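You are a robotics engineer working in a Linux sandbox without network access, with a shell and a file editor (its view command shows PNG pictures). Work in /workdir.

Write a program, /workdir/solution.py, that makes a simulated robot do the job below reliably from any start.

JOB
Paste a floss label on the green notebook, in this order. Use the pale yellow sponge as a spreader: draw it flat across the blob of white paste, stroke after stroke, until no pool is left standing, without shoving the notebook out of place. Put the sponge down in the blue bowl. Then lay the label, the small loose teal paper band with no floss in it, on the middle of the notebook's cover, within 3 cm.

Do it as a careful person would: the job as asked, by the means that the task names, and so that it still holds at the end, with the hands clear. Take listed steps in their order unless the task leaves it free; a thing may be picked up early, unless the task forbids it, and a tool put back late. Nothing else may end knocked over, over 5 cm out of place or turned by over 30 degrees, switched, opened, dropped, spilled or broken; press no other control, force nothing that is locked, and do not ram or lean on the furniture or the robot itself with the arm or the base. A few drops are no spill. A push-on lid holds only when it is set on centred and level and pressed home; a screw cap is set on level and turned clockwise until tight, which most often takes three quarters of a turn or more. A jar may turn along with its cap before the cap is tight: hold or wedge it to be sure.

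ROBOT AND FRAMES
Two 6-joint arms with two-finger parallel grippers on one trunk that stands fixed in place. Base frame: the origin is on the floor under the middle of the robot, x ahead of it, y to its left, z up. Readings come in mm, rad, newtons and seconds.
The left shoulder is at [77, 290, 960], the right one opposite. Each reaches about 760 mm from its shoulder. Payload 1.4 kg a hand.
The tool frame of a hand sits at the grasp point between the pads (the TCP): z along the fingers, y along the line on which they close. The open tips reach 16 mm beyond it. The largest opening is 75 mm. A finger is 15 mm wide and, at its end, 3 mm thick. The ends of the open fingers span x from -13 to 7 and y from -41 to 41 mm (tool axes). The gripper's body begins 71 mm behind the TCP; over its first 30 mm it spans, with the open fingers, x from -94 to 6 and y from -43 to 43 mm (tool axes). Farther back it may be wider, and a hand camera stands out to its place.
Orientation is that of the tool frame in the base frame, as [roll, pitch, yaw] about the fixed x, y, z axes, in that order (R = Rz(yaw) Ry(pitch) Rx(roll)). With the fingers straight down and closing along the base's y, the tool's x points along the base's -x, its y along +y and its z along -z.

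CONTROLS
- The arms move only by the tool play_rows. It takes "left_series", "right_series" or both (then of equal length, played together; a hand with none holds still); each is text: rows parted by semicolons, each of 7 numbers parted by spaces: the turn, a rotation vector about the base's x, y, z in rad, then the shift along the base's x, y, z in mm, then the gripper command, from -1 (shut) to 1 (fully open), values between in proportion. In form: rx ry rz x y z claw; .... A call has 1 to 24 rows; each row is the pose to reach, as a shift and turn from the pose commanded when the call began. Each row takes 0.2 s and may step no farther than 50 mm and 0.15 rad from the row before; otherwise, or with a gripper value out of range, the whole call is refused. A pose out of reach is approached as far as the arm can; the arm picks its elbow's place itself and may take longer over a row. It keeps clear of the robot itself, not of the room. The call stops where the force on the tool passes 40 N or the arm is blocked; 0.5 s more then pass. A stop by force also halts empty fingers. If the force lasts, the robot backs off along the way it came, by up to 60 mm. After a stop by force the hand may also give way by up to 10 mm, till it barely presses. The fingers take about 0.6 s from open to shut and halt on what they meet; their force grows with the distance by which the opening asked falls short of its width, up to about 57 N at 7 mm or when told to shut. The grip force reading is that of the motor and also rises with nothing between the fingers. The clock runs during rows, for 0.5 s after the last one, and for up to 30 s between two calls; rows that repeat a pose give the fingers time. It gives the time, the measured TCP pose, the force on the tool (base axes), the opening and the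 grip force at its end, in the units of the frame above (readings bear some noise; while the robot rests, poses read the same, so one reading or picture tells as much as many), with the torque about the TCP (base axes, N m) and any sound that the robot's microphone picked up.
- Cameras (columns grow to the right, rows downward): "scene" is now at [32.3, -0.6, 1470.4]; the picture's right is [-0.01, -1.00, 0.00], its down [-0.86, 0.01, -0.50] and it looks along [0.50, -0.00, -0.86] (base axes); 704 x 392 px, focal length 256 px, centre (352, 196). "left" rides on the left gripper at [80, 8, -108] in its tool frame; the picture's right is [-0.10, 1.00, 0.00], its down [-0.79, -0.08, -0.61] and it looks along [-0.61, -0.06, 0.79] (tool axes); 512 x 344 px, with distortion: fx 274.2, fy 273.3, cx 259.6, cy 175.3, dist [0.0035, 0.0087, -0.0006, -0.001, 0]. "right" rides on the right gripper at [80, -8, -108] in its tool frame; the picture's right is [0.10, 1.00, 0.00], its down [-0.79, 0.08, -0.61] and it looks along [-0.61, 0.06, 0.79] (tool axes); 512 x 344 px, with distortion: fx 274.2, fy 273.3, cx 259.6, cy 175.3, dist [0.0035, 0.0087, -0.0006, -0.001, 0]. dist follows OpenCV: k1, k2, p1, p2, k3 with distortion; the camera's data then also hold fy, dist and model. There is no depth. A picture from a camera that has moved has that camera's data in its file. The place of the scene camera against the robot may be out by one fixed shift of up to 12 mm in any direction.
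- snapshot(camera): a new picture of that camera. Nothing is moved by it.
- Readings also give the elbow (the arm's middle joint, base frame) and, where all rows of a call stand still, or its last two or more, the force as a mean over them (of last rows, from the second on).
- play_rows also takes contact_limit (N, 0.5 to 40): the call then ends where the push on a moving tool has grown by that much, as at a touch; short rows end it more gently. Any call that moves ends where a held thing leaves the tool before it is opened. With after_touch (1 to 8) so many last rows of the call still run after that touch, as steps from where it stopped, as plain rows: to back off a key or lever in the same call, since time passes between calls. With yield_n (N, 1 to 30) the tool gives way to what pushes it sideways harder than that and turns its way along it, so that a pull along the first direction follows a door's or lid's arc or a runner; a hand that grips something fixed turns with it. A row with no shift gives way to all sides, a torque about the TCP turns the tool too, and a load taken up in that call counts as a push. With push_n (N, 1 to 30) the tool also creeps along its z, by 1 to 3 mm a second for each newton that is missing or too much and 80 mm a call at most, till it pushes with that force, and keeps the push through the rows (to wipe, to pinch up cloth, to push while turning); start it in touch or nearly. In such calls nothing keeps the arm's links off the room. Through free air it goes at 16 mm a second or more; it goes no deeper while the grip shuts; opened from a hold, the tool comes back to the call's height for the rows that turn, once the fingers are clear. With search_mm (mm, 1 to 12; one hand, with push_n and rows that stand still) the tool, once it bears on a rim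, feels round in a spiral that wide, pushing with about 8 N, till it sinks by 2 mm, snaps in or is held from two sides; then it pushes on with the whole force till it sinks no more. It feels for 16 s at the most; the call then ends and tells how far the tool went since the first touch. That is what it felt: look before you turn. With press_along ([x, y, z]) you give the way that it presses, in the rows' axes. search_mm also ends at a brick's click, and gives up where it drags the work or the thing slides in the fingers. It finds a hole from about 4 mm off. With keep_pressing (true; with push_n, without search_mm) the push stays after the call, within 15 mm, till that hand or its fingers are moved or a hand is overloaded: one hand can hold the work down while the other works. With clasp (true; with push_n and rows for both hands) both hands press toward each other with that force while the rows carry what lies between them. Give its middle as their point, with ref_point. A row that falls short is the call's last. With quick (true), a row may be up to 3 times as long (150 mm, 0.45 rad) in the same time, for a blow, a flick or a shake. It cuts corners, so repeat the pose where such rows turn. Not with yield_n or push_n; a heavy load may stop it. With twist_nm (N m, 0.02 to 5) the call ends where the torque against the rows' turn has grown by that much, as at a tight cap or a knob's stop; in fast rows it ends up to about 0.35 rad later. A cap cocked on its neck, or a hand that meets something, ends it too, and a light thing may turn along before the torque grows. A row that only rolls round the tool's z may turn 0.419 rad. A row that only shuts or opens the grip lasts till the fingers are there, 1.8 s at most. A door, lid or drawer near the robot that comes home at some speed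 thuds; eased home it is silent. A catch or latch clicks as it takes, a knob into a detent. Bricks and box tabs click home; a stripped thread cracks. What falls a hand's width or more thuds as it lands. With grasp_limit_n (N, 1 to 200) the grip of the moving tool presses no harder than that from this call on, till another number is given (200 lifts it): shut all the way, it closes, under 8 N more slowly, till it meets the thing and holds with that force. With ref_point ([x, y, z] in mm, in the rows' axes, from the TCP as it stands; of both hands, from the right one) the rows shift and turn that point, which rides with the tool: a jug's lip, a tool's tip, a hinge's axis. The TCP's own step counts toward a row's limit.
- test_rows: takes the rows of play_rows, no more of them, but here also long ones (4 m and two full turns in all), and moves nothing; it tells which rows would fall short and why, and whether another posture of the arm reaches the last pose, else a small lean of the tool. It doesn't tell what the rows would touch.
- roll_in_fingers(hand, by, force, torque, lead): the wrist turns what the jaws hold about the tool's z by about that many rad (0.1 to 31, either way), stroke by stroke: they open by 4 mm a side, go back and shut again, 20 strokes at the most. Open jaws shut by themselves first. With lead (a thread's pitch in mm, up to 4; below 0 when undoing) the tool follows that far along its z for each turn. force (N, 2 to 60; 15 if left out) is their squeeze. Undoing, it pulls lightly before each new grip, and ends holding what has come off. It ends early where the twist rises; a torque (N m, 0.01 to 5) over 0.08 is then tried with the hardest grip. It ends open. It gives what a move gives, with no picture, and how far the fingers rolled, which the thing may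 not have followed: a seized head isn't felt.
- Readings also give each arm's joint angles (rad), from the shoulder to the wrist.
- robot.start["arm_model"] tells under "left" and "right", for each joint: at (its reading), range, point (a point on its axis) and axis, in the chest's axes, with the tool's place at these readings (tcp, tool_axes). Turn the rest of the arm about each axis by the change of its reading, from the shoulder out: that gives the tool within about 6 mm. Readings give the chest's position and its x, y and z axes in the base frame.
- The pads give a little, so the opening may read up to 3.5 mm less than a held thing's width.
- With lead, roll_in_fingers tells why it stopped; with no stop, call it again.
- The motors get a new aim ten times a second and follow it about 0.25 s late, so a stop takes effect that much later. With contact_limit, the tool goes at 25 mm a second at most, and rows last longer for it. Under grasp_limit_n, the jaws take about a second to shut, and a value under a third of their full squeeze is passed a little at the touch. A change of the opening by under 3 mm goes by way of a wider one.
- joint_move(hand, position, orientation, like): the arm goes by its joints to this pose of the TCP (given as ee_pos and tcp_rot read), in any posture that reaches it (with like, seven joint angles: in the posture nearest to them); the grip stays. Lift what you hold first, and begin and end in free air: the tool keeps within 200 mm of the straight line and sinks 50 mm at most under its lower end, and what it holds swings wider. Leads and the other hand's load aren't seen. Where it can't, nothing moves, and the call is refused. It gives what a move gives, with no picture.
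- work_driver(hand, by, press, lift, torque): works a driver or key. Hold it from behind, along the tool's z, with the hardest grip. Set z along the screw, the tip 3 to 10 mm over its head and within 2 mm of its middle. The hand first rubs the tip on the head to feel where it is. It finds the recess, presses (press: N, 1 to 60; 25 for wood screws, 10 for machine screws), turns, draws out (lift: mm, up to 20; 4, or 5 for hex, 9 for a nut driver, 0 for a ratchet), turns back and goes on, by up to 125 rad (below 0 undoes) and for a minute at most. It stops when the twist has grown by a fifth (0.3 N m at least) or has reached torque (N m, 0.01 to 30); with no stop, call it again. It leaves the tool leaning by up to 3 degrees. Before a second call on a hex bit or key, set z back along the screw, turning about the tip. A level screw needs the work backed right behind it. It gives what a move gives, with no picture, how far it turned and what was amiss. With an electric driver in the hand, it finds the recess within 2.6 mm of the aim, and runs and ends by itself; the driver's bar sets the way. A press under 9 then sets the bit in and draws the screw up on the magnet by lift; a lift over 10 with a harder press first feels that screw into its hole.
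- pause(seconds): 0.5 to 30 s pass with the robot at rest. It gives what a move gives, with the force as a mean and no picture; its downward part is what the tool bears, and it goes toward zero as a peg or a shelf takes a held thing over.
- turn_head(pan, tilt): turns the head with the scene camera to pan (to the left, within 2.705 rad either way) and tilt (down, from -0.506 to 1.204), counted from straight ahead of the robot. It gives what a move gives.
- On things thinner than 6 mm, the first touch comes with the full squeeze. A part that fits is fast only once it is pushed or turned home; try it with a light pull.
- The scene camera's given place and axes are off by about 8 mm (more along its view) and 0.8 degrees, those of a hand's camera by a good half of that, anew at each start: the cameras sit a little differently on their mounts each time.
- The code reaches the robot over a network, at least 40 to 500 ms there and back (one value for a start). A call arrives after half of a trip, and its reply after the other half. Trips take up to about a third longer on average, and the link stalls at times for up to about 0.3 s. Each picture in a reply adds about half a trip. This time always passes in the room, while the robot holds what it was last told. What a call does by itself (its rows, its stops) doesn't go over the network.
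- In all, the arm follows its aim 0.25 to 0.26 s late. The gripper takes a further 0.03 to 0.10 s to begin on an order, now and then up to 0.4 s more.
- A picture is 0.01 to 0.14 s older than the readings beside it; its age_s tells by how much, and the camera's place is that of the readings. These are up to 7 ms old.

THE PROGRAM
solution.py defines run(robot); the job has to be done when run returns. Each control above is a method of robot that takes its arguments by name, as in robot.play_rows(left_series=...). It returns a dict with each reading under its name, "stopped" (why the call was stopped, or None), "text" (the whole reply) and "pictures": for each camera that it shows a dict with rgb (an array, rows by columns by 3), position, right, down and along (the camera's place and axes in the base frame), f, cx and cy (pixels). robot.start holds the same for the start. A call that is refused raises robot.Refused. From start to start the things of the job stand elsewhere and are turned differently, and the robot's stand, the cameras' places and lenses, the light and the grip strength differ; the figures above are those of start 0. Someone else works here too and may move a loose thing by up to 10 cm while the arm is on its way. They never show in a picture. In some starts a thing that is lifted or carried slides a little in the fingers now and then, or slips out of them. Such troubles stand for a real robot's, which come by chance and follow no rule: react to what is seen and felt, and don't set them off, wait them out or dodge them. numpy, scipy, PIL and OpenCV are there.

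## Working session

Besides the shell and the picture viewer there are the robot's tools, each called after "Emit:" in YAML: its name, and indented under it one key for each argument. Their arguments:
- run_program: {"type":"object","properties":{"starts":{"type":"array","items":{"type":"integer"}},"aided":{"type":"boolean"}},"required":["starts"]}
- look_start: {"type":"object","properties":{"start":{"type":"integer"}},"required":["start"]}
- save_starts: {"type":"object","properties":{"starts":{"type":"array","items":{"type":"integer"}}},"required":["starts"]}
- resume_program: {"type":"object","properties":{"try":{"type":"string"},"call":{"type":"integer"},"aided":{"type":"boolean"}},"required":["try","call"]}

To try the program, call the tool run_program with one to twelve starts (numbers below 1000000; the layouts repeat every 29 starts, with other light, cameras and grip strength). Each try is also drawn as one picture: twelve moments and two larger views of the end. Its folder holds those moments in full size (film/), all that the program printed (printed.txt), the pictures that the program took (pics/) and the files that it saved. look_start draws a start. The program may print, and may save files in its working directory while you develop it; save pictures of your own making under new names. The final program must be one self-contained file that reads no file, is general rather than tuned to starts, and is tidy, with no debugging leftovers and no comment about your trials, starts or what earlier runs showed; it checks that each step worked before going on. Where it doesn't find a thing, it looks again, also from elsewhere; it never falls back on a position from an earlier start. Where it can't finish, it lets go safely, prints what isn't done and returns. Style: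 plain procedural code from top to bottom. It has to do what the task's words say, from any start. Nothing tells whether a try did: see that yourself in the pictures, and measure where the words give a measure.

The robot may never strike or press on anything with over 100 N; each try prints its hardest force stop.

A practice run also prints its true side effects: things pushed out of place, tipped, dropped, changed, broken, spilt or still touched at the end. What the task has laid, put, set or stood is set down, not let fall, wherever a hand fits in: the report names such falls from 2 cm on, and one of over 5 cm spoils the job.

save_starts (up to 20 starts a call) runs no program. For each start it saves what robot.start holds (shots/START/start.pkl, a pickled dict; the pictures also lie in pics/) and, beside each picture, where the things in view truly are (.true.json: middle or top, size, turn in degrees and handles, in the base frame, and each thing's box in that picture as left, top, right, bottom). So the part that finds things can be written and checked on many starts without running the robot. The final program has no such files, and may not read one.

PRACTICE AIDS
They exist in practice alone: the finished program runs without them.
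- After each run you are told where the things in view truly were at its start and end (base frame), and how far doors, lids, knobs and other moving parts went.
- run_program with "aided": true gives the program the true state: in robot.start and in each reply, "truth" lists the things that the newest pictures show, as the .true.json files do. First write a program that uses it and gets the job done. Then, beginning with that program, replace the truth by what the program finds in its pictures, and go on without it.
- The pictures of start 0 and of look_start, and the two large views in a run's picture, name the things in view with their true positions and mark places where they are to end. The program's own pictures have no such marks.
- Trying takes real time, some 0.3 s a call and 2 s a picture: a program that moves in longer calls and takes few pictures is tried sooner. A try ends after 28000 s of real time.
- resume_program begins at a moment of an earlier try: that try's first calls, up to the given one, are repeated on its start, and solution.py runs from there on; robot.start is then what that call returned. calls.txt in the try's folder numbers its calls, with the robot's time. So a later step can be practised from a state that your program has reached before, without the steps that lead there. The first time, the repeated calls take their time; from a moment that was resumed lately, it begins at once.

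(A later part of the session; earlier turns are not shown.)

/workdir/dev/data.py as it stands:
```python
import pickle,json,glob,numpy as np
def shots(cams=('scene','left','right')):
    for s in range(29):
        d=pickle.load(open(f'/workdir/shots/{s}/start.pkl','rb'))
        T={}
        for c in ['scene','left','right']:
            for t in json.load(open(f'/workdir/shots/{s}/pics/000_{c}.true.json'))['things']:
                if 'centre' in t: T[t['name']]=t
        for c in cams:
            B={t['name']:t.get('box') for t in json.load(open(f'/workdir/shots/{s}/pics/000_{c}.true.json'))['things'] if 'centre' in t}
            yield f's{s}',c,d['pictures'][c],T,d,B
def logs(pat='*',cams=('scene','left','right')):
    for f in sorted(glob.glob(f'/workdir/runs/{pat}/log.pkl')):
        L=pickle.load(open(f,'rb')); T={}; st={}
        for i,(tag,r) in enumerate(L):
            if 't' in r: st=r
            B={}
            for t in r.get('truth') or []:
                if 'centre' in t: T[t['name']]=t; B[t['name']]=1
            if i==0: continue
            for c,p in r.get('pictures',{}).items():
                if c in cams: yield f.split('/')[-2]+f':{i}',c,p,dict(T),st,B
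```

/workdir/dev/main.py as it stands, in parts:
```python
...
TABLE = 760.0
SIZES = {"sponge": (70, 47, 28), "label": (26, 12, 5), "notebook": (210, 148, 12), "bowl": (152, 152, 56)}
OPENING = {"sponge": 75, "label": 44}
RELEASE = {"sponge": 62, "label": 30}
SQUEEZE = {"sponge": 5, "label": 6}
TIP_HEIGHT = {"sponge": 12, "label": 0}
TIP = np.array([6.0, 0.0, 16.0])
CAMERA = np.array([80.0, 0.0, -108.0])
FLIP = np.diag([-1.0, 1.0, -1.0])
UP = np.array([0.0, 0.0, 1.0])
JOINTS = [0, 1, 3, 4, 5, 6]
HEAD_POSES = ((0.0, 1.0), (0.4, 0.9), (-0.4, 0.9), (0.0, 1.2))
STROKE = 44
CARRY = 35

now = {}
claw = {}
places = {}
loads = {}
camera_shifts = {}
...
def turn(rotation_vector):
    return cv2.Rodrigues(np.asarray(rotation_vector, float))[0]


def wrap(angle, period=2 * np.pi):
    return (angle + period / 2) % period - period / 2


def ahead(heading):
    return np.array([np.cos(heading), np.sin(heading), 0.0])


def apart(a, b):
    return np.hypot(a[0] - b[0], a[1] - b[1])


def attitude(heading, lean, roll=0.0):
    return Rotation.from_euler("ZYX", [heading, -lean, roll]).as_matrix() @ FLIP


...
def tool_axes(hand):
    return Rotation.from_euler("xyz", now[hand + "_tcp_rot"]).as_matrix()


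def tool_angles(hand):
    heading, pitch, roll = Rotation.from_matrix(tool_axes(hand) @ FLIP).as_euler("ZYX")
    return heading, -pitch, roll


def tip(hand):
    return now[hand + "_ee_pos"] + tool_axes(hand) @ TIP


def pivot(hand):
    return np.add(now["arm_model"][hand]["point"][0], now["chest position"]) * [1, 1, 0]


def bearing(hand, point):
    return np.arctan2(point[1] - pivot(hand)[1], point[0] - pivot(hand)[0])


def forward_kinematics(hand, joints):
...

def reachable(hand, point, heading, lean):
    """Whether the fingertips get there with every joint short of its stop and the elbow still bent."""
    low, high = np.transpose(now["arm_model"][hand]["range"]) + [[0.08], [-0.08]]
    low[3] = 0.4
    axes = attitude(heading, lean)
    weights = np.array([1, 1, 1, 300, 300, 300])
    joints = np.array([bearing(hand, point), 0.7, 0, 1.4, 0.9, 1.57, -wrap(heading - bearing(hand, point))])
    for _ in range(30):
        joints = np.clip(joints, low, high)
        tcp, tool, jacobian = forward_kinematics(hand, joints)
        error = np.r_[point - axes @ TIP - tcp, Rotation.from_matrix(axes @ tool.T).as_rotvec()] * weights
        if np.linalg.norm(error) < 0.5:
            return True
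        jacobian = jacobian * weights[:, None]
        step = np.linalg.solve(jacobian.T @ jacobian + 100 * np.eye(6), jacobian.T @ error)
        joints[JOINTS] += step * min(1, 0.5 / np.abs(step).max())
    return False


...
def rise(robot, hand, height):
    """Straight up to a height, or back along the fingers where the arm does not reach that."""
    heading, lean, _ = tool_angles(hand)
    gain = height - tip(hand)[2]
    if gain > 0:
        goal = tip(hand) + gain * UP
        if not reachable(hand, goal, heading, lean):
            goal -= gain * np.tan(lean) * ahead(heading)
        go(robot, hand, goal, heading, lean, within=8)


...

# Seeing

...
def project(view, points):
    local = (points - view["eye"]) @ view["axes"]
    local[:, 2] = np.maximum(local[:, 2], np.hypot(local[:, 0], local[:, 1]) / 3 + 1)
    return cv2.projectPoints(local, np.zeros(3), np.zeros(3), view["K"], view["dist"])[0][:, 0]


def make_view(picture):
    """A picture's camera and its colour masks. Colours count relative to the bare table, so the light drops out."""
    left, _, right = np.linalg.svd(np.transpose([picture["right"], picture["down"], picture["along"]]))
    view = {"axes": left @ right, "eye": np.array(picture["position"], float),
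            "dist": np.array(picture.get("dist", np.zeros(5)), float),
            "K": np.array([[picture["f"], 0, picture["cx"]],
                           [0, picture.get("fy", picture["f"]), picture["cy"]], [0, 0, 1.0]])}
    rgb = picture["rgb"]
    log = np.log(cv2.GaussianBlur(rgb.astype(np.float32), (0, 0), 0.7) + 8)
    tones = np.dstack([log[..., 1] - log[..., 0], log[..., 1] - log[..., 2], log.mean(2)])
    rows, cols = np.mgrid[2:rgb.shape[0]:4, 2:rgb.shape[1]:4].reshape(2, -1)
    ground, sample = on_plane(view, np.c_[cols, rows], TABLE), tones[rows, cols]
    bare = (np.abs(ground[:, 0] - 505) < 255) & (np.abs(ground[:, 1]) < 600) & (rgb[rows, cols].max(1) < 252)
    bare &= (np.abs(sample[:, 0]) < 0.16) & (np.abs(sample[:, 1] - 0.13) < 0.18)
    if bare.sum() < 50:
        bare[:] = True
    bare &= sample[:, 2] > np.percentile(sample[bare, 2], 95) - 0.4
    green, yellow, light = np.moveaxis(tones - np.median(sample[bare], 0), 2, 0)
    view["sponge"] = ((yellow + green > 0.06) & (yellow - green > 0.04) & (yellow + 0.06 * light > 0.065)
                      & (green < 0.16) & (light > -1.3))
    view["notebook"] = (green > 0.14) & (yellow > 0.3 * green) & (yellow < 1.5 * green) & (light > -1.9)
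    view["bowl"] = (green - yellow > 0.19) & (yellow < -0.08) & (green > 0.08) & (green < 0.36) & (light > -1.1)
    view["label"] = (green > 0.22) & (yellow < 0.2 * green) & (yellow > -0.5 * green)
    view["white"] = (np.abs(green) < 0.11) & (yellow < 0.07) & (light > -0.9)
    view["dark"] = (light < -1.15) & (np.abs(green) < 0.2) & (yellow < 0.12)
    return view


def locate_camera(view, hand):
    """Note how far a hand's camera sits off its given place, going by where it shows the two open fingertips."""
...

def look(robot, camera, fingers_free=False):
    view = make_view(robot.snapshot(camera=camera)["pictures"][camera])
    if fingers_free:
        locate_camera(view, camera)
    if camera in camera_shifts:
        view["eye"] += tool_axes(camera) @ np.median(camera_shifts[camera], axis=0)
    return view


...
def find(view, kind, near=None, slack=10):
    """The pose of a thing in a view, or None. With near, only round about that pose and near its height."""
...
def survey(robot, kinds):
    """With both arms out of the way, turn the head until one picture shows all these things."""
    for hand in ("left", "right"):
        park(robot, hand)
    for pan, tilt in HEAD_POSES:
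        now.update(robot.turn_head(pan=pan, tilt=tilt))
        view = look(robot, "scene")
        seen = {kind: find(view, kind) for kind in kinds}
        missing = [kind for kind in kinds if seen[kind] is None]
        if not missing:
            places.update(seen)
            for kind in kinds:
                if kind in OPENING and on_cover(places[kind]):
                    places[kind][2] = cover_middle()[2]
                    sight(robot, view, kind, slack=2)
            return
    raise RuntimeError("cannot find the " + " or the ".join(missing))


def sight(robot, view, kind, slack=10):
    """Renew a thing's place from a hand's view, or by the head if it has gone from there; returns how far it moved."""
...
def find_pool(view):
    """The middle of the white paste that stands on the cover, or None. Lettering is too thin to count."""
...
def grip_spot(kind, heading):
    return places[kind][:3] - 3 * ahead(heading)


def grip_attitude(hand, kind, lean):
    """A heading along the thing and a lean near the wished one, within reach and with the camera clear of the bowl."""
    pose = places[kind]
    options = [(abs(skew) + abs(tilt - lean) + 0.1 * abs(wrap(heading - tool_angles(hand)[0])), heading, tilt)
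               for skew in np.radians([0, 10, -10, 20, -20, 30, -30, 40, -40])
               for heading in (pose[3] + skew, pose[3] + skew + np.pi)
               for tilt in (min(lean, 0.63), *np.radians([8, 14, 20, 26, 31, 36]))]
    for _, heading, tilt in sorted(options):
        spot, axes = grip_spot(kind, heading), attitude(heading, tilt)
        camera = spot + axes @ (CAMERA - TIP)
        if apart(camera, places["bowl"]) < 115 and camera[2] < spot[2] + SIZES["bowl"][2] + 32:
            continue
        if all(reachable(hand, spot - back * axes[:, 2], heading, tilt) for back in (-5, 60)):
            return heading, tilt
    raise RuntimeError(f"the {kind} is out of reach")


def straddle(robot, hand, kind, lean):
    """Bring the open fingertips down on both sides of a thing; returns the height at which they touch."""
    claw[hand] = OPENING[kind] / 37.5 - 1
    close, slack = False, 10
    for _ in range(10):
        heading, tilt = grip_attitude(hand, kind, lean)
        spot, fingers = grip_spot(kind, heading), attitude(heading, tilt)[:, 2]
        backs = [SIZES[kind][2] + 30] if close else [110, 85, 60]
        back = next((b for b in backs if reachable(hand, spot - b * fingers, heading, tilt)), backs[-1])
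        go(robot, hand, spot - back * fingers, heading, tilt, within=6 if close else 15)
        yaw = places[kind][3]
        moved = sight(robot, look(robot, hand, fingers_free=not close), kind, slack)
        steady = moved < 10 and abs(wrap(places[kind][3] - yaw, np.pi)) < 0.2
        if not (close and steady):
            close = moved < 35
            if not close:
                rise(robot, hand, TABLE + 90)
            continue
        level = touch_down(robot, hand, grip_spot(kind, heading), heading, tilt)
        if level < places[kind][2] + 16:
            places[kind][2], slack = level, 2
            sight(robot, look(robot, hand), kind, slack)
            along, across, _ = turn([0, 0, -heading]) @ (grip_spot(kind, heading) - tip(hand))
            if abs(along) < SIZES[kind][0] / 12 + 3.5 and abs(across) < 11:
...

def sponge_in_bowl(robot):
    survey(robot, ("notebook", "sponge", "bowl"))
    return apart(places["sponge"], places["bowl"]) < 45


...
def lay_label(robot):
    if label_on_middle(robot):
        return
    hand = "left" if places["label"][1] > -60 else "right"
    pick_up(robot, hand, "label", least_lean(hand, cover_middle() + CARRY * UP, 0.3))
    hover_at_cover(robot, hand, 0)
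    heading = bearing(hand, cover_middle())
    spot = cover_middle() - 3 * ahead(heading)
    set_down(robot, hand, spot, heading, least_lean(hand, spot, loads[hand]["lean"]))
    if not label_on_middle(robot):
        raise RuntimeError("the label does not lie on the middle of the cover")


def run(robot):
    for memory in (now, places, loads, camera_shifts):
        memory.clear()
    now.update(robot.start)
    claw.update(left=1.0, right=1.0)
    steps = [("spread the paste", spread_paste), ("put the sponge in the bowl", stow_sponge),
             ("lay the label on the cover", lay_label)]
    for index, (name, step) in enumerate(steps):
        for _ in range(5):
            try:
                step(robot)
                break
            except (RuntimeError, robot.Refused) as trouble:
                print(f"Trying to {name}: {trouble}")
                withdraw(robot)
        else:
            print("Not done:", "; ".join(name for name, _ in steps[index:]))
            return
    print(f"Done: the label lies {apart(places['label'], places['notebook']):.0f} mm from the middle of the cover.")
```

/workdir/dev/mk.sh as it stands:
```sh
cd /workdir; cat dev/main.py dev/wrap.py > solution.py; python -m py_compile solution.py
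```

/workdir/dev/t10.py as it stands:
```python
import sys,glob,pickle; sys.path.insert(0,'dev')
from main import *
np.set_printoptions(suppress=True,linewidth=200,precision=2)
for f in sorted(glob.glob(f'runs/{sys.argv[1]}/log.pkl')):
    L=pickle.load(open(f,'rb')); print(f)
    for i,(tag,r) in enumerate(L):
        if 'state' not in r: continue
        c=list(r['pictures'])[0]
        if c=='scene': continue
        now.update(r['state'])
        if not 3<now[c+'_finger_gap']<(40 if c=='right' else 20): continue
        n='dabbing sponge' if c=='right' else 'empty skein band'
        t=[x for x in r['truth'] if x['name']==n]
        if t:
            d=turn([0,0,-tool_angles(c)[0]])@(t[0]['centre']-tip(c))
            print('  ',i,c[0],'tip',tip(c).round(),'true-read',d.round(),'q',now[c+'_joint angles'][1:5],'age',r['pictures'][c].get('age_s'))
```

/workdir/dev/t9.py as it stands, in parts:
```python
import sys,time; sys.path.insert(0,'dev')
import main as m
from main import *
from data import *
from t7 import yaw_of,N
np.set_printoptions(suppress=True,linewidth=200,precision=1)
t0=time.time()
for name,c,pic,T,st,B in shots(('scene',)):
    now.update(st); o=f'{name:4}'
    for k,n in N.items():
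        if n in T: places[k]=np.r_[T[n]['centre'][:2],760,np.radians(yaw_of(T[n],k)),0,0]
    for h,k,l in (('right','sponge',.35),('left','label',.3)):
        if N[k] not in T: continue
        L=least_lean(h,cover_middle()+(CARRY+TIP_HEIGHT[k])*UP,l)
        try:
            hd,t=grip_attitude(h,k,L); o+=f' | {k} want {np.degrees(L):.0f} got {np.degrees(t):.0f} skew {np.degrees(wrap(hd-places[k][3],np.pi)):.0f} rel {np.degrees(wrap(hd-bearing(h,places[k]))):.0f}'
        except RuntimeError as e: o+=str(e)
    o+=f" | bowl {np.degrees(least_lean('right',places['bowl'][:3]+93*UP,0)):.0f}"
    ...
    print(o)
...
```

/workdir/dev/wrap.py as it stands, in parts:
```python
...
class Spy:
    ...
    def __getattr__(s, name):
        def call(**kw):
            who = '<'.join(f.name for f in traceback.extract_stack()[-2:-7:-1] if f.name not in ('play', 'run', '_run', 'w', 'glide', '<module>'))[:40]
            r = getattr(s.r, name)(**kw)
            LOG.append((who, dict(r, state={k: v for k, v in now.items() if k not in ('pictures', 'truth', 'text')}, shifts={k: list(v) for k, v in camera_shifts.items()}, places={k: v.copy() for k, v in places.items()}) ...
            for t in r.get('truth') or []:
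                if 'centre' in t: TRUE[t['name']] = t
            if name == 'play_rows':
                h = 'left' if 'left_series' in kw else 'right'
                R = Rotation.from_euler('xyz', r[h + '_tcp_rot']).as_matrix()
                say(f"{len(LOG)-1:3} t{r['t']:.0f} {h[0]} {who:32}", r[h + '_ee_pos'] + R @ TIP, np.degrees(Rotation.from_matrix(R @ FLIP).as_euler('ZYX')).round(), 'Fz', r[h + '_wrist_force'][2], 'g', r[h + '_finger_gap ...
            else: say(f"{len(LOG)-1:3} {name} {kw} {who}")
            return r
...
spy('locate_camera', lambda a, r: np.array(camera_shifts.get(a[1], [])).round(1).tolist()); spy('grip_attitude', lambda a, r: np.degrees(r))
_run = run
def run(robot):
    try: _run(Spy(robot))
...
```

```bash
cd /workdir; python - <<'E'
s=open('dev/main.py').read()
a=s.index('def reachable(')
b=s.index('# Seeing')
new='''def reachable(hand, point, heading, lean, bend=BENDS[0]):
    """Whether the fingertips get there with every joint short of its stop and the elbow bent at least so far."""
    low, high = np.transpose(now["arm_model"][hand]["range"]) + [[0.08], [-0.08]]
    low[3] = bend
    axes = attitude(heading, lean)
    weights = np.array([1, 1, 1, 300, 300, 300])
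    joints = np.array([bearing(hand, point), 0.7, 0, 1.4, 0.9, 1.57, -wrap(heading - bearing(hand, point))])
    for _ in range(30):
        joints = np.clip(joints, low, high)
        tcp, tool, jacobian = forward_kinematics(hand, joints)
        error = np.r_[point - axes @ TIP - tcp, Rotation.from_matrix(axes @ tool.T).as_rotvec()] * weights
        if np.linalg.norm(error) < 0.5:
            return True
        jacobian = jacobian * weights[:, None]
        step = np.linalg.solve(jacobian.T @ jacobian + 100 * np.eye(6), jacobian.T @ error)
        joints[JOINTS] += step * min(1, 0.5 / np.abs(step).max())
    return False


def least_lean(hand, point, lean):
    """The least lean, from the given one on, with which the hand reaches a point while it faces outward."""
    options = [(tilt, BENDS[0]) for tilt in np.arange(lean, MAX_LEAN, 0.03)] + [(MAX_LEAN, BENDS[1])]
    for tilt, bend in options:
        if reachable(hand, point, bearing(hand, point), tilt, bend):
            return tilt
    raise RuntimeError(f"a place is out of the {hand} hand's reach")


def play(robot, hand, path, **options):
    """Move a hand's aim along a path. The hand itself trails its aim and presses the harder the farther it does."""
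    base_axes = attitude(*aims[hand][3:])
    rows = []
    for aim in path:
        axes = attitude(*aim[3:])
        shift = aim[:3] - aims[hand][:3] - (axes - base_axes) @ TIP
        rows.append([*Rotation.from_matrix(axes @ base_axes.T).as_rotvec(), *shift, claw[hand]])
    series = ";".join(" ".join(f"{value:.5f}" for value in row) for row in rows)
    now.update(robot.play_rows(**{hand + "_series": series}, **options))
    aims[hand] = hand_pose(hand) if now["stopped"] else path[-1]
    if hand in loads and now[hand + "_finger_gap"] < 2:
        raise RuntimeError(f"the {loads.pop(hand)['kind']} slipped out of the fingers")


def set_gap(robot, hand, gap, **options):
    claw[hand] = gap / 37.5 - 1
    play(robot, hand, [aims[hand]] * 3, **options)


def set_height(robot, hand, height):
    goal = np.r_[aims[hand][:2], height, aims[hand][3:]]
    play(robot, hand, np.linspace(aims[hand], goal, 3 + int(abs(height - aims[hand][2]) / 10))[1:])


def glide(robot, hand, goal, heading, lean, pace=25):
    """One move round the shoulder, with reach, height and attitude changing evenly, by pace mm a row."""
    aim = aims[hand]
    start = np.array([bearing(hand, aim), apart(aim, pivot(hand)), aim[2], wrap(aim[3] - bearing(hand, aim)), *aim[4:]])
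    end = np.array([bearing(hand, goal), apart(goal, pivot(hand)), goal[2], wrap(heading - bearing(hand, goal)), lean, 0])
    change = end - start
    swing = abs(change[0] + change[3]) + abs(change[4]) + abs(change[5])
    count = int(max(np.linalg.norm(goal - aim[:3]) / pace, swing / 0.12)) + 1
    path = [np.r_[pivot(hand) + reach * ahead(way) + height * UP, way + twist, tilt, roll]
            for way, reach, height, twist, tilt, roll in np.linspace(start, end, count + 1)[1:]]
    for first in range(0, count, 24):
        play(robot, hand, path[first:first + 24])
        if now["stopped"]:
            break


def go(robot, hand, goal, heading, lean):
    """Glide through free air, and once more if the hand ends farther off than its soft joints explain."""
    for _ in range(2):
        glide(robot, hand, goal, heading, lean)
        if np.linalg.norm(tip(hand) - goal) < 17:
            return
        aims[hand] = hand_pose(hand)
    raise RuntimeError(f"the {hand} hand did not get where it was sent")


def rise(robot, hand, height):
    """Straight up to a height, or back along the fingers where the arm does not reach that."""
    heading, lean = aims[hand][3:5]
    gain = height - aims[hand][2]
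    if gain > 0:
        goal = aims[hand][:3] + gain * UP
        if not reachable(hand, goal, heading, lean):
            goal -= gain * np.tan(lean) * ahead(heading)
        go(robot, hand, goal, heading, lean)


def park(robot, hand):
    side = 1 if hand == "left" else -1
    goal = np.array([245.0, 480 * side, 995])
    if np.linalg.norm(tip(hand) - goal) > 40:
        rise(robot, hand, TABLE + 95)
        go(robot, hand, goal, 0.5 * side, 0)


def touch_down(robot, hand, spot, heading, lean):
    """Sink onto a spot in short steps until the hand stays behind its aim; returns the fingertips' height."""
    glide(robot, hand, spot + 12 * UP, heading, lean, pace=10)
    while aims[hand][2] > spot[2] - 45:
        before = tip(hand)[2]
        set_height(robot, hand, aims[hand][2] - 4)
        level = tip(hand)[2]
        if level - aims[hand][2] > 9 and before - level < 2:
            return level
    raise RuntimeError(f"the {hand} hand felt nothing under it")


'''
s=s[:a]+new+s[b:]
s=s.replace('''def tool_angles(hand):
    heading, pitch, roll = Rotation.from_matrix(tool_axes(hand) @ FLIP).as_euler("ZYX")
    return heading, -pitch, roll


def tip(hand):
    return now[hand + "_ee_pos"] + tool_axes(hand) @ TIP
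''','''def tip(hand):
    return now[hand + "_ee_pos"] + tool_axes(hand) @ TIP


def hand_pose(hand):
    """The fingertips' place with the heading, lean and roll, as they are read. Aims have the same form."""
    heading, pitch, roll = Rotation.from_matrix(tool_axes(hand) @ FLIP).as_euler("ZYX")
    return np.r_[tip(hand), heading, -pitch, roll]
''')
s=s.replace('STROKE = 44\nCARRY = 35\n','BENDS = (0.9, 0.45)\nMAX_LEAN = 0.7\nSTROKE = 52\nCARRY = 32\n').replace('claw = {}\n','aims = {}\nclaw = {}\n')
s=s.replace('TIP_HEIGHT = {"sponge": 12,','TIP_HEIGHT = {"sponge": 8,')
s=s.replace('''def look(robot, camera, fingers_free=False):
''','''def look(robot, camera, fingers_free=False):
    if camera in aims and now[camera + "_joint angles"][3] < 0.8:
        now.update(robot.pause(seconds=1.5))  # a nearly stretched arm sways for a moment
''')
a=s.index('def grip_attitude(')
b=s.index('def sponge_in_bowl(')
new='''def grip_attitude(hand, kind, lean):
    """A heading along the thing and a lean near the wished one, within reach and with the camera clear of the bowl."""
    pose = places[kind]
    options = [(abs(skew) + abs(tilt - lean) + 0.1 * abs(wrap(heading - aims[hand][3])) - bend, heading, tilt, bend)
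               for bend in BENDS for skew in np.radians([0, 10, -10, 20, -20, 30, -30, 40, -40])
               for heading in (pose[3] + skew, pose[3] + skew + np.pi)
               for tilt in (min(lean, 0.63), *np.radians([8, 14, 20, 26, 31, 36]))]
    for _, heading, tilt, bend in sorted(options):
        spot, axes = grip_spot(kind, heading), attitude(heading, tilt)
        camera = spot + axes @ (CAMERA - TIP)
        if apart(camera, places["bowl"]) < 115 and camera[2] < spot[2] + SIZES["bowl"][2] + 32:
            continue
        if all(reachable(hand, spot - back * axes[:, 2], heading, tilt, bend) for back in (0, 60)):
            return heading, tilt
    raise RuntimeError(f"the {kind} is out of reach")


def straddle(robot, hand, kind, lean):
    """Bring the open fingertips down on both sides of a thing; returns the height at which they touch."""
    opening, close, slack = OPENING[kind], False, 10
    for _ in range(10):
        claw[hand] = opening / 37.5 - 1
        heading, tilt = grip_attitude(hand, kind, lean)
        spot, fingers = grip_spot(kind, heading), attitude(heading, tilt)[:, 2]
        backs = [SIZES[kind][2] + 30] if close else [110, 85, 60]
        back = next((b for b in backs if reachable(hand, spot - b * fingers, heading, tilt)), backs[-1])
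        go(robot, hand, spot - back * fingers, heading, tilt)
        yaw = places[kind][3]
        moved = sight(robot, look(robot, hand, fingers_free=not close), kind, slack)
        steady = moved < 10 and abs(wrap(places[kind][3] - yaw, np.pi)) < 0.2
        if not (close and steady):
            close = moved < 35
            if not close:
                rise(robot, hand, TABLE + 90)
            continue
        level = touch_down(robot, hand, grip_spot(kind, heading), heading, tilt)
        set_height(robot, hand, level)
        if level < places[kind][2] + 9:
            places[kind][2], slack = level, 2
            sight(robot, look(robot, hand), kind, slack)
            along, across, _ = turn([0, 0, -heading]) @ (grip_spot(kind, heading) - tip(hand))
            if abs(along) < SIZES[kind][0] / 12 + 3.5 and abs(across) < 11:
                return level
        elif kind == "label":
            opening = max(24, opening - 10)
        rise(robot, hand, level + SIZES[kind][2] + 30)
    raise RuntimeError(f"could not get the fingers round the {kind}")


def pick_up(robot, hand, kind, lean):
    height = straddle(robot, hand, kind, lean) + TIP_HEIGHT[kind]
    while tip(hand)[2] < height - 2 and aims[hand][2] < height + 15:
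        set_height(robot, hand, aims[hand][2] + 3)
    set_height(robot, hand, height)
    set_gap(robot, hand, 0, grasp_limit_n=SQUEEZE[kind])
    set_gap(robot, hand, 0)
    if not 0.25 < now[hand + "_finger_gap"] / SIZES[kind][1] < 1.7:
        set_gap(robot, hand, OPENING[kind])
        raise RuntimeError(f"the fingers did not close on the {kind}")
    loads[hand] = {"kind": kind, "origin": aims[hand], "lean": aims[hand][4]}
    rise(robot, hand, height + CARRY + 10)


def set_down(robot, hand, spot, heading, lean):
    """Lower the load until it rests, take the push off, open, and lift the fingers clear."""
    level = touch_down(robot, hand, spot, heading, lean)
    set_height(robot, hand, level)
    kind = loads.pop(hand)["kind"]
    set_gap(robot, hand, RELEASE[kind])
    rise(robot, hand, level + SIZES[kind][2] + 35)


def withdraw(robot):
    """Put back whatever the hands hold and take them out of the way."""
    for hand in ("left", "right"):
        try:
            if hand in loads:
                origin = loads[hand]["origin"]
                rise(robot, hand, origin[2] + CARRY + 10)
                go(robot, hand, np.r_[origin[:2], aims[hand][2]], *origin[3:5])
                set_down(robot, hand, origin[:3], *origin[3:5])
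            park(robot, hand)
        except (RuntimeError, robot.Refused) as trouble:
            print("While clearing the hands:", trouble)


# The job

def cover_middle():
    return places["notebook"][:3] + SIZES["notebook"][2] * UP


def hover_at_cover(robot, hand, aside):
    """Hold the load low over the cover, to one side of its middle, until two looks agree on where that is."""
    for _ in range(5):
        middle = cover_middle()
        goal = pivot(hand) + apart(middle, pivot(hand)) * ahead(bearing(hand, middle) + aside / apart(middle, pivot(hand)))
        goal[2] = middle[2] + CARRY + TIP_HEIGHT[loads[hand]["kind"]]
        go(robot, hand, goal, bearing(hand, goal), least_lean(hand, goal, loads[hand]["lean"]))
        view = look(robot, hand)
        if sight(robot, view, "notebook") < 12:
            return view
    raise RuntimeError("the notebook's place stays unsure")


def sponge_offset(view, hand):
    """From the fingertips to the middle of the held sponge's underside: along the heading, across it and up."""
    usual = np.array([3.0, 0, -TIP_HEIGHT["sponge"]])
    pose = find(view, "sponge", tip(hand) + usual[2] * UP)
    if pose is None or apart(pose, tip(hand)) > 30:
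        return usual
    return turn([0, 0, -aims[hand][3]]) @ (pose[:3] - tip(hand))


def fetch_sponge(robot):
    cover = cover_middle() + (CARRY + TIP_HEIGHT["sponge"]) * UP
    pick_up(robot, "right", "sponge", least_lean("right", cover, 0.35))


def spread_paste(robot):
    hand = "right"
    survey(robot, ("notebook", "sponge", "bowl"))
    fetch_sponge(robot)
    rounds = 0
    for _ in range(6):
        view = hover_at_cover(robot, hand, -70)
        pool = find_pool(view)
        if pool is None and rounds:
            return
        target = cover_middle() if pool is None else pool
        target = target - turn([0, 0, bearing(hand, target)]) @ sponge_offset(view, hand)
        way, reach = bearing(hand, target), apart(target, pivot(hand))
        ends = (way + STROKE / reach, way - STROKE / reach)
        spot = pivot(hand) + reach * ahead(ends[1]) + target[2] * UP
        lean = least_lean(hand, spot, loads[hand]["lean"])
        level = touch_down(robot, hand, spot, ends[1], lean)
        height = level - 3 * (rounds + 1)
        set_height(robot, hand, height)
        if sight(robot, look(robot, hand), "notebook") < 15:
            for end in ends * 3:
                glide(robot, hand, pivot(hand) + reach * ahead(end) + height * UP, end, lean, pace=10)
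            rounds += 1
        rise(robot, hand, level + CARRY)
    raise RuntimeError("a pool of paste is still standing")


'''
s=s[:a]+new+s[b:]
s=s.replace('lean, within=8)','lean)')
s=s.replace('''    hand = "left" if places["label"][1] > -60 else "right"
''','''    hand = min(aims, key=lambda side: apart(places["label"], pivot(side)))
''')
s=s.replace('''    claw.update(left=1.0, right=1.0)
''','''    for hand in ("left", "right"):
        aims[hand], claw[hand] = hand_pose(hand), 1.0
        locate_camera(make_view(now["pictures"][hand]), hand)
''')
open('dev/main.py','w').write(s)
w=open('dev/wrap.py').read()
w=w.replace("""'Fz', r[h + '_wrist_force'][2],""","""'lag', (r[h + '_ee_pos'] + R @ TIP - _END[0][:3]).round().astype(int), 'q', r[h + '_joint angles'][3], 'Fz', r[h + '_wrist_force'][2],""")
w=w.replace("_run = run\n","_END = [None]\n_play = play\ndef play(robot, hand, path, **o):\n    _END[0] = path[-1]; _play(robot, hand, path, **o)\n_run = run\n").replace("('play', 'run',","('play', '_play', 'run',")
open('dev/wrap.py','w').write(w)
E
grep -n "tool_angles\|within\|nudge" dev/main.py; sed -i 's/tool_angles(\([a-z]*\))\[0\]/hand_pose(\1)[3]/' dev/t10.py dev/t12.py
python - <<'E'
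s=open('/workdir/dev/t9.py').read().replace("now.update(st); o=","now.update(st); aims.update({h:hand_pose(h) for h in ('left','right')}); o=")
open('/workdir/dev/t9.py','w').write(s)
E
python dev/t9.py | sed 's/  */ /g'; sh dev/mk.sh
```

```text
415:    """A heading along the thing and a lean near the wished one, within reach and with the camera clear of the bowl."""
s0 | sponge want 34 got 34 skew 0 rel -2 | bowl 17 [-2.1 0.1 -1. ] [4.2 5.8 7.6]
s1 | sponge want 27 got 27 skew 0 rel -27 | label want 17 got 17 skew 0 rel -71 | bowl 7 [ 5.1 8.4 -3.2] [-3.6 0.1 2.4]
s2 | sponge want 34 got 34 skew 0 rel 37 | label want 21 got 21 skew 0 rel 57 | bowl 22 [ 7.8 -6.1 6.2] [ 0.5 1.1 -1.4]
s3 | sponge want 20 got 20 skew 0 rel -67 | label want 17 got 17 skew 0 rel -64 | bowl 5 [-0.6 -4.9 6.8] [-5.8 -2.3 7.3]
s4 | sponge want 23 got 23 skew 0 rel -22 | label want 17 got 17 skew 0 rel 14 | bowl 0 [0.5 0. 3.3] [0.8 2.6 1.2]
s5 | sponge want 20 got 20 skew 0 rel 32 | label want 17 got 17 skew 0 rel -48 | bowl 0 [-5.4 -1.4 -2.1] None
s6 | sponge want 32 got 32 skew 0 rel -11 | label want 22 got 22 skew 0 rel 51 | bowl 0 [ 2.2 -1.9 -1.6] None
s7 | sponge want 20 got 20 skew 0 rel 61 | label want 17 got 17 skew 0 rel 74 | bowl 0 [0.3 0.7 2. ] [-0.1 0.3 -3.3]
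s8 | sponge want 20 got 20 skew 0 rel -42 | label want 17 got 17 skew 0 rel 52 | bowl 0 [-0.2 0.4 4. ] [ 1.8 -1.2 -7. ]
s9 | sponge want 25 got 25 skew 0 rel -75 | label want 17 got 17 skew 0 rel 24 | bowl 0 [-2.7 -4.8 5.9] [-9. 2.3 3.3]
s10 | sponge want 20 got 20 skew 0 rel -43 | label want 17 got 17 skew 0 rel -64 | bowl 0 [-2.6 0.9 5.6] [4. 2.2 1.6]
s11 | sponge want 20 got 20 skew 0 rel 14 | label want 17 got 17 skew 0 rel 73 | bowl 0 [-6.7 -0.6 6.9] [ 1.8 -2. 5.9]
s12 | sponge want 20 got 20 skew 0 rel -83 | label want 17 got 17 skew 0 rel -79 | bowl 0 [ 2.1 -4.3 1.8] [ 4.7 -0.5 3.1]
s13 | sponge want 20 got 20 skew 0 rel -73 | label want 17 got 17 skew 0 rel 10 | bowl 0 [ 1.3 -5.1 4.2] [ 5.5 3.2 -7. ]
s14 | sponge want 27 got 27 skew 0 rel 21 | label want 28 got 28 skew 0 rel 53 | bowl 7 [-2.3 1.3 -1. ] None
s15 | sponge want 23 got 23 skew 0 rel 20 | label want 17 got 17 skew 0 rel -21 | bowl 0 [ 3.3 1.1 -3.2] [-2.7 -0.8 8.5]
s16 | sponge want 34 got 34 skew 0 rel -27 | label want 21 got 21 skew 0 rel -73 | bowl 19 [ 1.6 -4. 5.2] [-2. -1.8 -7.5]
s17 | sponge want 34 got 34 skew 0 rel -51 | label want 21 got 21 skew 0 rel 12 | bowl 5 [-4.1 -2.9 9.4] None
s18 | sponge want 25 got 25 skew 0 rel 9 | label want 17 got 17 skew 0 rel -37 | bowl 3 [-2.1 -2.4 3.2] [0.8 2.5 4.3]
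s19 | sponge want 20 got 20 skew 0 rel -10 | label want 17 got 17 skew 0 rel 19 | bowl 0 [-0.7 3.3 1.8] [-2.3 2.6 0.1]
s20 | sponge want 32 got 32 skew 0 rel 49 | label want 17 got 17 skew 0 rel -87 | bowl 0 [ 5.9 -2.4 -5.3] [ 2.6 -5. 2.8]
s21 | sponge want 20 got 20 skew 0 rel -1 | label want 17 got 17 skew 0 rel -33 | bowl 0 [-2.8 -0.7 -2.3] [-0.2 -1.7 0.1]
s22 | sponge want 20 got 20 skew 0 rel 72 | label want 17 got 17 skew 0 rel -37 | bowl 0 [ 1.6 0.4 -2.2] [-1.5 5. -1.2]
s23 | sponge want 20 got 20 skew 0 rel -26 | label want 17 got 17 skew 0 rel -6 | bowl 0 [ 1.2 -1.2 1. ] [-1.7 0.3 0.6]
s24 | sponge want 25 got 25 skew 0 rel -29 | label want 17 got 17 skew 0 rel 60 | bowl 14 [1.8 0. 4.5] [-3.8 2.7 1.4]
s25 | sponge want 20 got 20 skew 0 rel 27 | label want 17 got 17 skew 0 rel 55 | bowl 0 [ 0.5 -0.7 5.8] [ 0.4 3.2 -3. ]
s26 | sponge want 20 got 20 skew 0 rel -19 | label want 17 got 17 skew 0 rel -59 | bowl 0 [2.2 8.7 1.7] [-6.6 2.8 2.8]
s27 | sponge want 25 got 25 skew 0 rel -43 | label want 17 got 17 skew 0 rel -54 | bowl 5 [-0.7 7.9 3.5] [-4.6 -2.4 5. ]
s28 | sponge want 25 got 25 skew 0 rel -68 | label want 17 got 17 skew 0 rel 16 | bowl 0 [-3.7 -5. 0.6] [ 1.3 -2.2 0.2]
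8.477571487426758
```

```bash
cd /workdir; cat > dev/t14.py <<'E'
import sys; sys.path.insert(0,'dev')
from main import *
from data import *
from PIL import Image
ims=[]
for name,c,pic,T,st,B in shots(('right',)):
    if name not in('s5','s6','s14','s17'): continue
    now.update(st); v=make_view(pic); hand='right'
    tips = tip(hand) + np.outer([-1, 1], tool_axes(hand)[:, 1]) * (now[hand + "_finger_gap"] / 2 + 1.5)
    a=pic['rgb'].copy(); b=a.copy(); b[v['dark']]=(255,0,255)
    for p in project(v,tips): cv2.circle(b,tuple(map(int,p)),3,(255,0,0),1)
    ims.append(np.vstack([a[60:],b[60:]]))
Image.fromarray(np.hstack(ims)).resize((1536,426)).save('pics/h.png')
E
python dev/t14.py
```

```text
(no output)
```

View /workdir/pics/h.png

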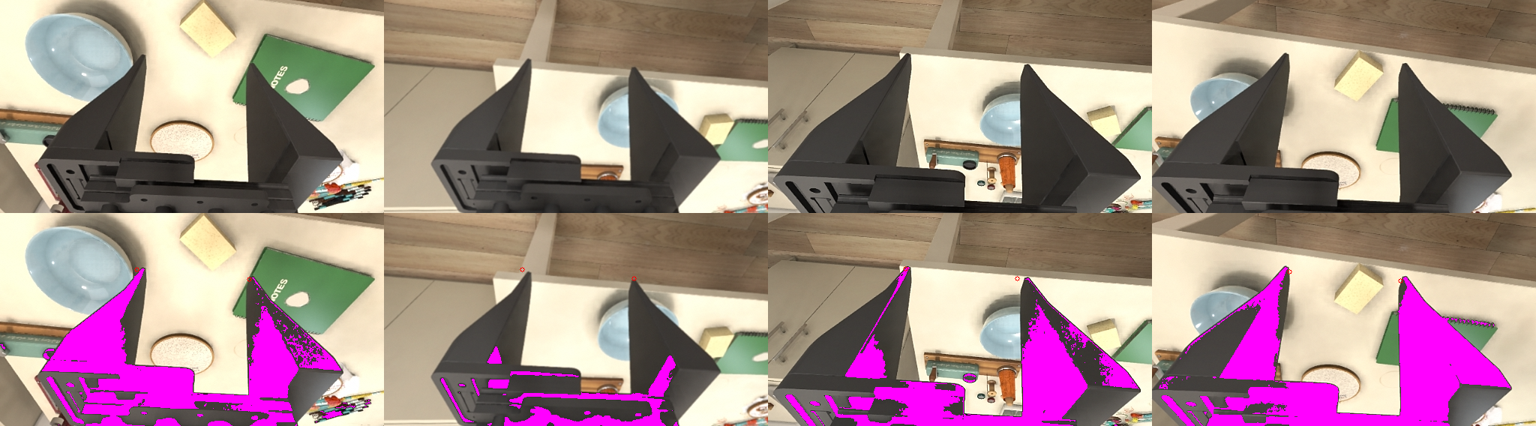

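```bash
cd /workdir; sed -i 's/^    view\["dark"\] = /    view["tones"] = (green, yellow, light)  # DEV\n&/' dev/main.py; cat > dev/t15.py <<'E'
import sys,itertools; sys.path.insert(0,'dev')
from main import *
from data import *
np.set_printoptions(suppress=True,linewidth=200,precision=2)
R=[]
for name,c,pic,T,st,B in shots(('right','left')):
    now.update(st); v=make_view(pic); hand=c; ax=tool_axes(hand)
    pts=[]
    for sgn in (-1,1):
        for back,out in ((20,4),(30,4),(30,8),(40,3),(40,8),(40,12),(50,12)):
            pts.append(tip(hand)-back*ax[:,2]+sgn*(now[hand+'_finger_gap']/2+out)*ax[:,1]-2*ax[:,0])
    px=project(v,np.array(pts)).round().astype(int)
    t=np.array([x[px[:,1],px[:,0]] for x in v['tones']])
    R.append(np.r_[np.percentile(t[2],[10,50,80]),np.median(t[0]),np.median(t[1])])
R=np.array(R); print(np.percentile(R,[0,10,50,90,100],axis=0))
E
python dev/t15.py
```

```text
[[-1.65 -1.56 -1.53 -0.03 -0.08]
 [-1.55 -1.46 -1.42 -0.01 -0.07]
 [-1.44 -1.36 -1.27  0.01 -0.06]
 [-1.31 -1.15 -0.17  0.02 -0.01]
 [-1.04 -0.6   0.07  0.03  0.01]]
```

```bash
cd /workdir; python - <<'E'
s=open('dev/main.py').read()
s=s.replace('''    view["dark"] = (light < -1.15) & (np.abs(green) < 0.2) & (yellow < 0.12)
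''','''    fingers = np.clip(np.percentile(light, 10) + 0.4, -1.15, -0.75)
    view["dark"] = (light < fingers) & (green > -0.07) & (green < 0.14) & (np.abs(yellow + 0.03) < 0.13)
''')
open('dev/main.py','w').write(s)
E
cat > dev/t16.py <<'E'
import sys,itertools; sys.path.insert(0,'dev')
from main import *
from data import *
np.set_printoptions(suppress=True,linewidth=200,precision=1)
res={}
def add(k,pic,st,c):
    now.update(st); camera_shifts.clear(); locate_camera(make_view(pic),c)
    res.setdefault(k,[]).append(camera_shifts.get(c,[None])[0])
for name,c,pic,T,st,B in shots(('right','left')): add((int(name[1:]),c),pic,st,c)
for f in sorted(glob.glob('runs/01[0-9]*/log.pkl')+glob.glob('runs/0[2-9]*/log.pkl')):
    if '011' in f or '013' in f or '014' in f or '015' in f: continue
    L=pickle.load(open(f,'rb')); n=int(f.split('start')[1].split('/')[0])
    for tag,r in L:
        if 'state' in r and tag.startswith('look<straddle'):
            c=list(r['pictures'])[0]; now.update(r['state'])
            if tip(c)[2]>830: add((n,c),r['pictures'][c],r['state'],c)
for k,v in sorted(res.items()):
    if len(v)>1 or v[0] is None: print(k,*v[:6])
E
python dev/t16.py | sed 's/  */ /g'
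```

```text
(0, 'left') [-1.9 0.2 -1.4] [-1.6 -0.1 -1.2]
(0, 'right') [4.3 5.8 7.1] [4.3 5.7 6.7]
(1, 'left') [ 5.1 8.3 -3.1] [ 5. 8.2 -2. ]
(1, 'right') [-3.6 0.1 2.4] [-3. 0.1 2.6]
(2, 'left') [ 7.6 -6.1 6.3] [ 7.6 -5.6 6.7]
(2, 'right') [ 0.8 1.2 -1.9] [ 0.9 1.8 -2.5] [ 0.4 2.6 -1.6]
(3, 'left') [-0.4 -4.8 6.7] [ 0.5 -4.7 6.4]
(3, 'right') [-5.8 -2.2 6.9] [-4.7 -1.9 6.1]
(5, 'left') [-5.6 -1.3 -2.2] [-5.2 -0.7 -2. ]
(5, 'right') None [ 0.5 -2.8 -3.9]
(6, 'left') [ 2.3 -1.8 -2.3] [ 1.5 -1.2 -0.2] [ 2.3 -0.9 -1.6] [ 2. -1. -0.8] [ 1.9 -1.8 -0.8] [ 3.1 -2.1 -2.2]
(6, 'right') [ 4.7 -2.5 -5.2] [ 5.1 -2.6 -5.4] [ 5.2 -2.9 -5.2]
(7, 'left') [0.3 0.7 2. ] [-0.2 0.3 1.9] [0.1 0.2 2.1] [-0.1 0.7 2.2]
(7, 'right') [-0.1 0.3 -3.5] [ 0.8 -1.7 -3.6]
(11, 'left') [-6.7 -0.5 6.8] [-4.6 -0.3 5.6]
(11, 'right') [ 2. -2.1 5.6] [ 3.6 -1. 3.6]
(14, 'left') [-2.3 1.3 -0.6] [-3. 0.2 -2.1]
(14, 'right') [-6.2 -3.1 7.1] [-5.5 -2.5 6.6] [-5.7 -2.8 6.6] [-5.3 -2.9 6.6]
(17, 'right') [-7.4 0.8 6. ] None None [-7.9 1.5 7.4] [-7.5 1.1 7. ] [-7.5 1.9 6.3]
(23, 'right') None
```

```bash
cd /workdir; sh dev/mk.sh
```

```text
(no output)
```

Emit:
run_program:
  starts: [7,6,17,2]
  aided: true

```text
start 7: the program ran to its end; ended at 183 s after 130 calls; force stops 0; side effects: none; picture: runs/017_start7/film.png
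truly, at the start (base frame, mm): dabbing sponge middle [414.0, -132.0, 774.0]; water bowl top [467.0, -386.0, 765.0], turned 32.0 degrees; empty skein band middle [406.0, 193.0, 763.0], turned 41.0 degrees; pattern notebook middle [440.0, 50.0, 766.0], turned 0.0 degrees; water bowl middle [467.0, -386.0, 788.0], turned 32.0 degrees; winder crank middle [584.0, -530.0, 823.0], turned to 0.0 degrees (shut 0.0, open 360.0); winder chuck middle [615.0, -430.0, 806.0], turned to 0.0 degrees (shut 0.0, open 360.0); floss cone middle [615.0, -320.0, 824.0], turned -90.0 degrees
truly, at the end (base frame, mm): dabbing sponge middle [474.0, -385.0, 780.0]; water bowl top [467.0, -386.0, 765.0], turned 32.0 degrees; empty skein band middle [447.0, 49.0, 776.0], turned -53.0 degrees; pattern notebook middle [440.0, 50.0, 766.0], turned 0.0 degrees; water bowl middle [467.0, -386.0, 788.0], turned 32.0 degrees; winder crank middle [584.0, -530.0, 823.0], turned to 0.0 degrees (shut 0.0, open 360.0); winder chuck middle [615.0, -430.0, 806.0], turned to 0.0 degrees (shut 0.0, open 360.0); floss cone middle [615.0, -320.0, 824.0], turned -90.0 degrees
truly, parts that move: winder crank turns from 0 (shut) to 360 (open) degrees: 0 at the start, 0 to 0 on the way, 0 at the end; winder chuck turns from 0 (shut) to 360 (open) degrees: 0 at the start, 0 to 0 on the way, 0 at the end; hoop thumb screw turns from -360 (shut) to 360 (open) degrees: -0 at the start, -0 to -0 on the way, -0 at the end
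Trying to lay the label on the cover: the label slipped out of the fingers
Done: the label lies 8 mm from the middle of the cover.

start 6: the program ran to its end; ended at 180 s after 120 calls; force stops 0; side effects: empty skein band was let fall 3 cm into its place; picture: runs/017_start6/film.png
truly, at the start (base frame, mm): dabbing sponge middle [498.0, -110.0, 774.0]; water bowl top [449.0, -322.0, 765.0], turned -107.0 degrees; empty skein band middle [400.0, 214.0, 763.0], turned 21.0 degrees; pattern notebook middle [540.0, 45.0, 766.0], turned 2.0 degrees; water bowl middle [449.0, -322.0, 788.0], turned -107.0 degrees
truly, at the end (base frame, mm): dabbing sponge middle [456.0, -322.0, 779.0]; water bowl top [449.0, -322.0, 765.0], turned -107.0 degrees; empty skein band middle [557.0, 56.0, 776.0], turned -18.0 degrees; pattern notebook middle [540.0, 45.0, 766.0], turned 2.0 degrees; water bowl middle [449.0, -322.0, 788.0], turned -107.0 degrees
truly, parts that move: winder chuck turns from 0 (shut) to 360 (open) degrees: 0 at the start, 0 to 0 on the way, 0 at the end; practice hoop screw turns from -360 (shut) to 0 (open) degrees: 0 at the start, 0 to 0 on the way, 0 at the end; winder crank turns from 0 (shut) to 360 (open) degrees: 0 at the start, 0 to 0 on the way, 0 at the end
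Trying to lay the label on the cover: the label slipped out of the fingers
Done: the label lies 22 mm from the middle of the cover.

start 17: the program ran to its end; ended at 144 s after 107 calls; force stops 0; side effects: none; picture: runs/017_start17/film.png
truly, at the start (base frame, mm): dabbing sponge middle [423.0, -129.0, 774.0]; empty skein band middle [395.0, 211.0, 763.0], turned -19.0 degrees; pattern notebook middle [540.0, 50.0, 766.0], turned 0.0 degrees; water bowl middle [511.0, -332.0, 788.0], turned 74.0 degrees
truly, at the end (base frame, mm): dabbing sponge middle [522.0, -330.0, 782.0]; water bowl top [511.0, -332.0, 765.0], turned 74.0 degrees; empty skein band middle [541.0, 52.0, 776.0], turned -45.0 degrees; pattern notebook middle [540.0, 50.0, 766.0], turned 0.0 degrees; water bowl middle [511.0, -332.0, 788.0], turned 74.0 degrees
truly, parts that move: winder chuck turns from 0 (shut) to 360 (open) degrees: 0 at the start, 0 to 0 on the way, 0 at the end; practice hoop screw turns from -360 (shut) to 0 (open) degrees: 0 at the start, 0 to 0 on the way, 0 at the end; winder crank turns from 0 (shut) to 360 (open) degrees: 0 at the start, 0 to 0 on the way, 0 at the end
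Done: the label lies 4 mm from the middle of the cover.

start 2: the program ran to its end; ended at 159 s after 105 calls; force stops 0; side effects: none; picture: runs/017_start2/film.png
truly, at the start (base frame, mm): dabbing sponge middle [412.0, -122.0, 774.0]; empty skein band middle [419.0, 325.0, 763.0], turned 45.0 degrees; pattern notebook middle [540.0, 50.0, 766.0], turned 0.0 degrees; water bowl middle [588.0, -386.0, 788.0], turned -98.0 degrees; floss cone middle [715.0, -320.0, 824.0], turned -90.0 degrees; practice hoop middle [740.0, -148.0, 765.0], turned -70.0 degrees
truly, at the end (base frame, mm): dabbing sponge middle [594.0, -384.0, 779.0]; water bowl top [588.0, -386.0, 765.0], turned -98.0 degrees; empty skein band middle [547.0, 48.0, 776.0], turned -48.0 degrees; pattern notebook middle [540.0, 50.0, 766.0], turned 0.0 degrees; water bowl middle [588.0, -386.0, 788.0], turned -98.0 degrees
truly, parts that move: winder chuck turns from 0 (shut) to 360 (open) degrees: 0 at the start, 0 to 0 on the way, 0 at the end; winder crank turns from 0 (shut) to 360 (open) degrees: 0 at the start, 0 to 0 on the way, 0 at the end; practice hoop screw turns from -360 (shut) to 0 (open) degrees: 0 at the start, 0 to 0 on the way, 0 at the end
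Done: the label lies 10 mm from the middle of the cover.
```

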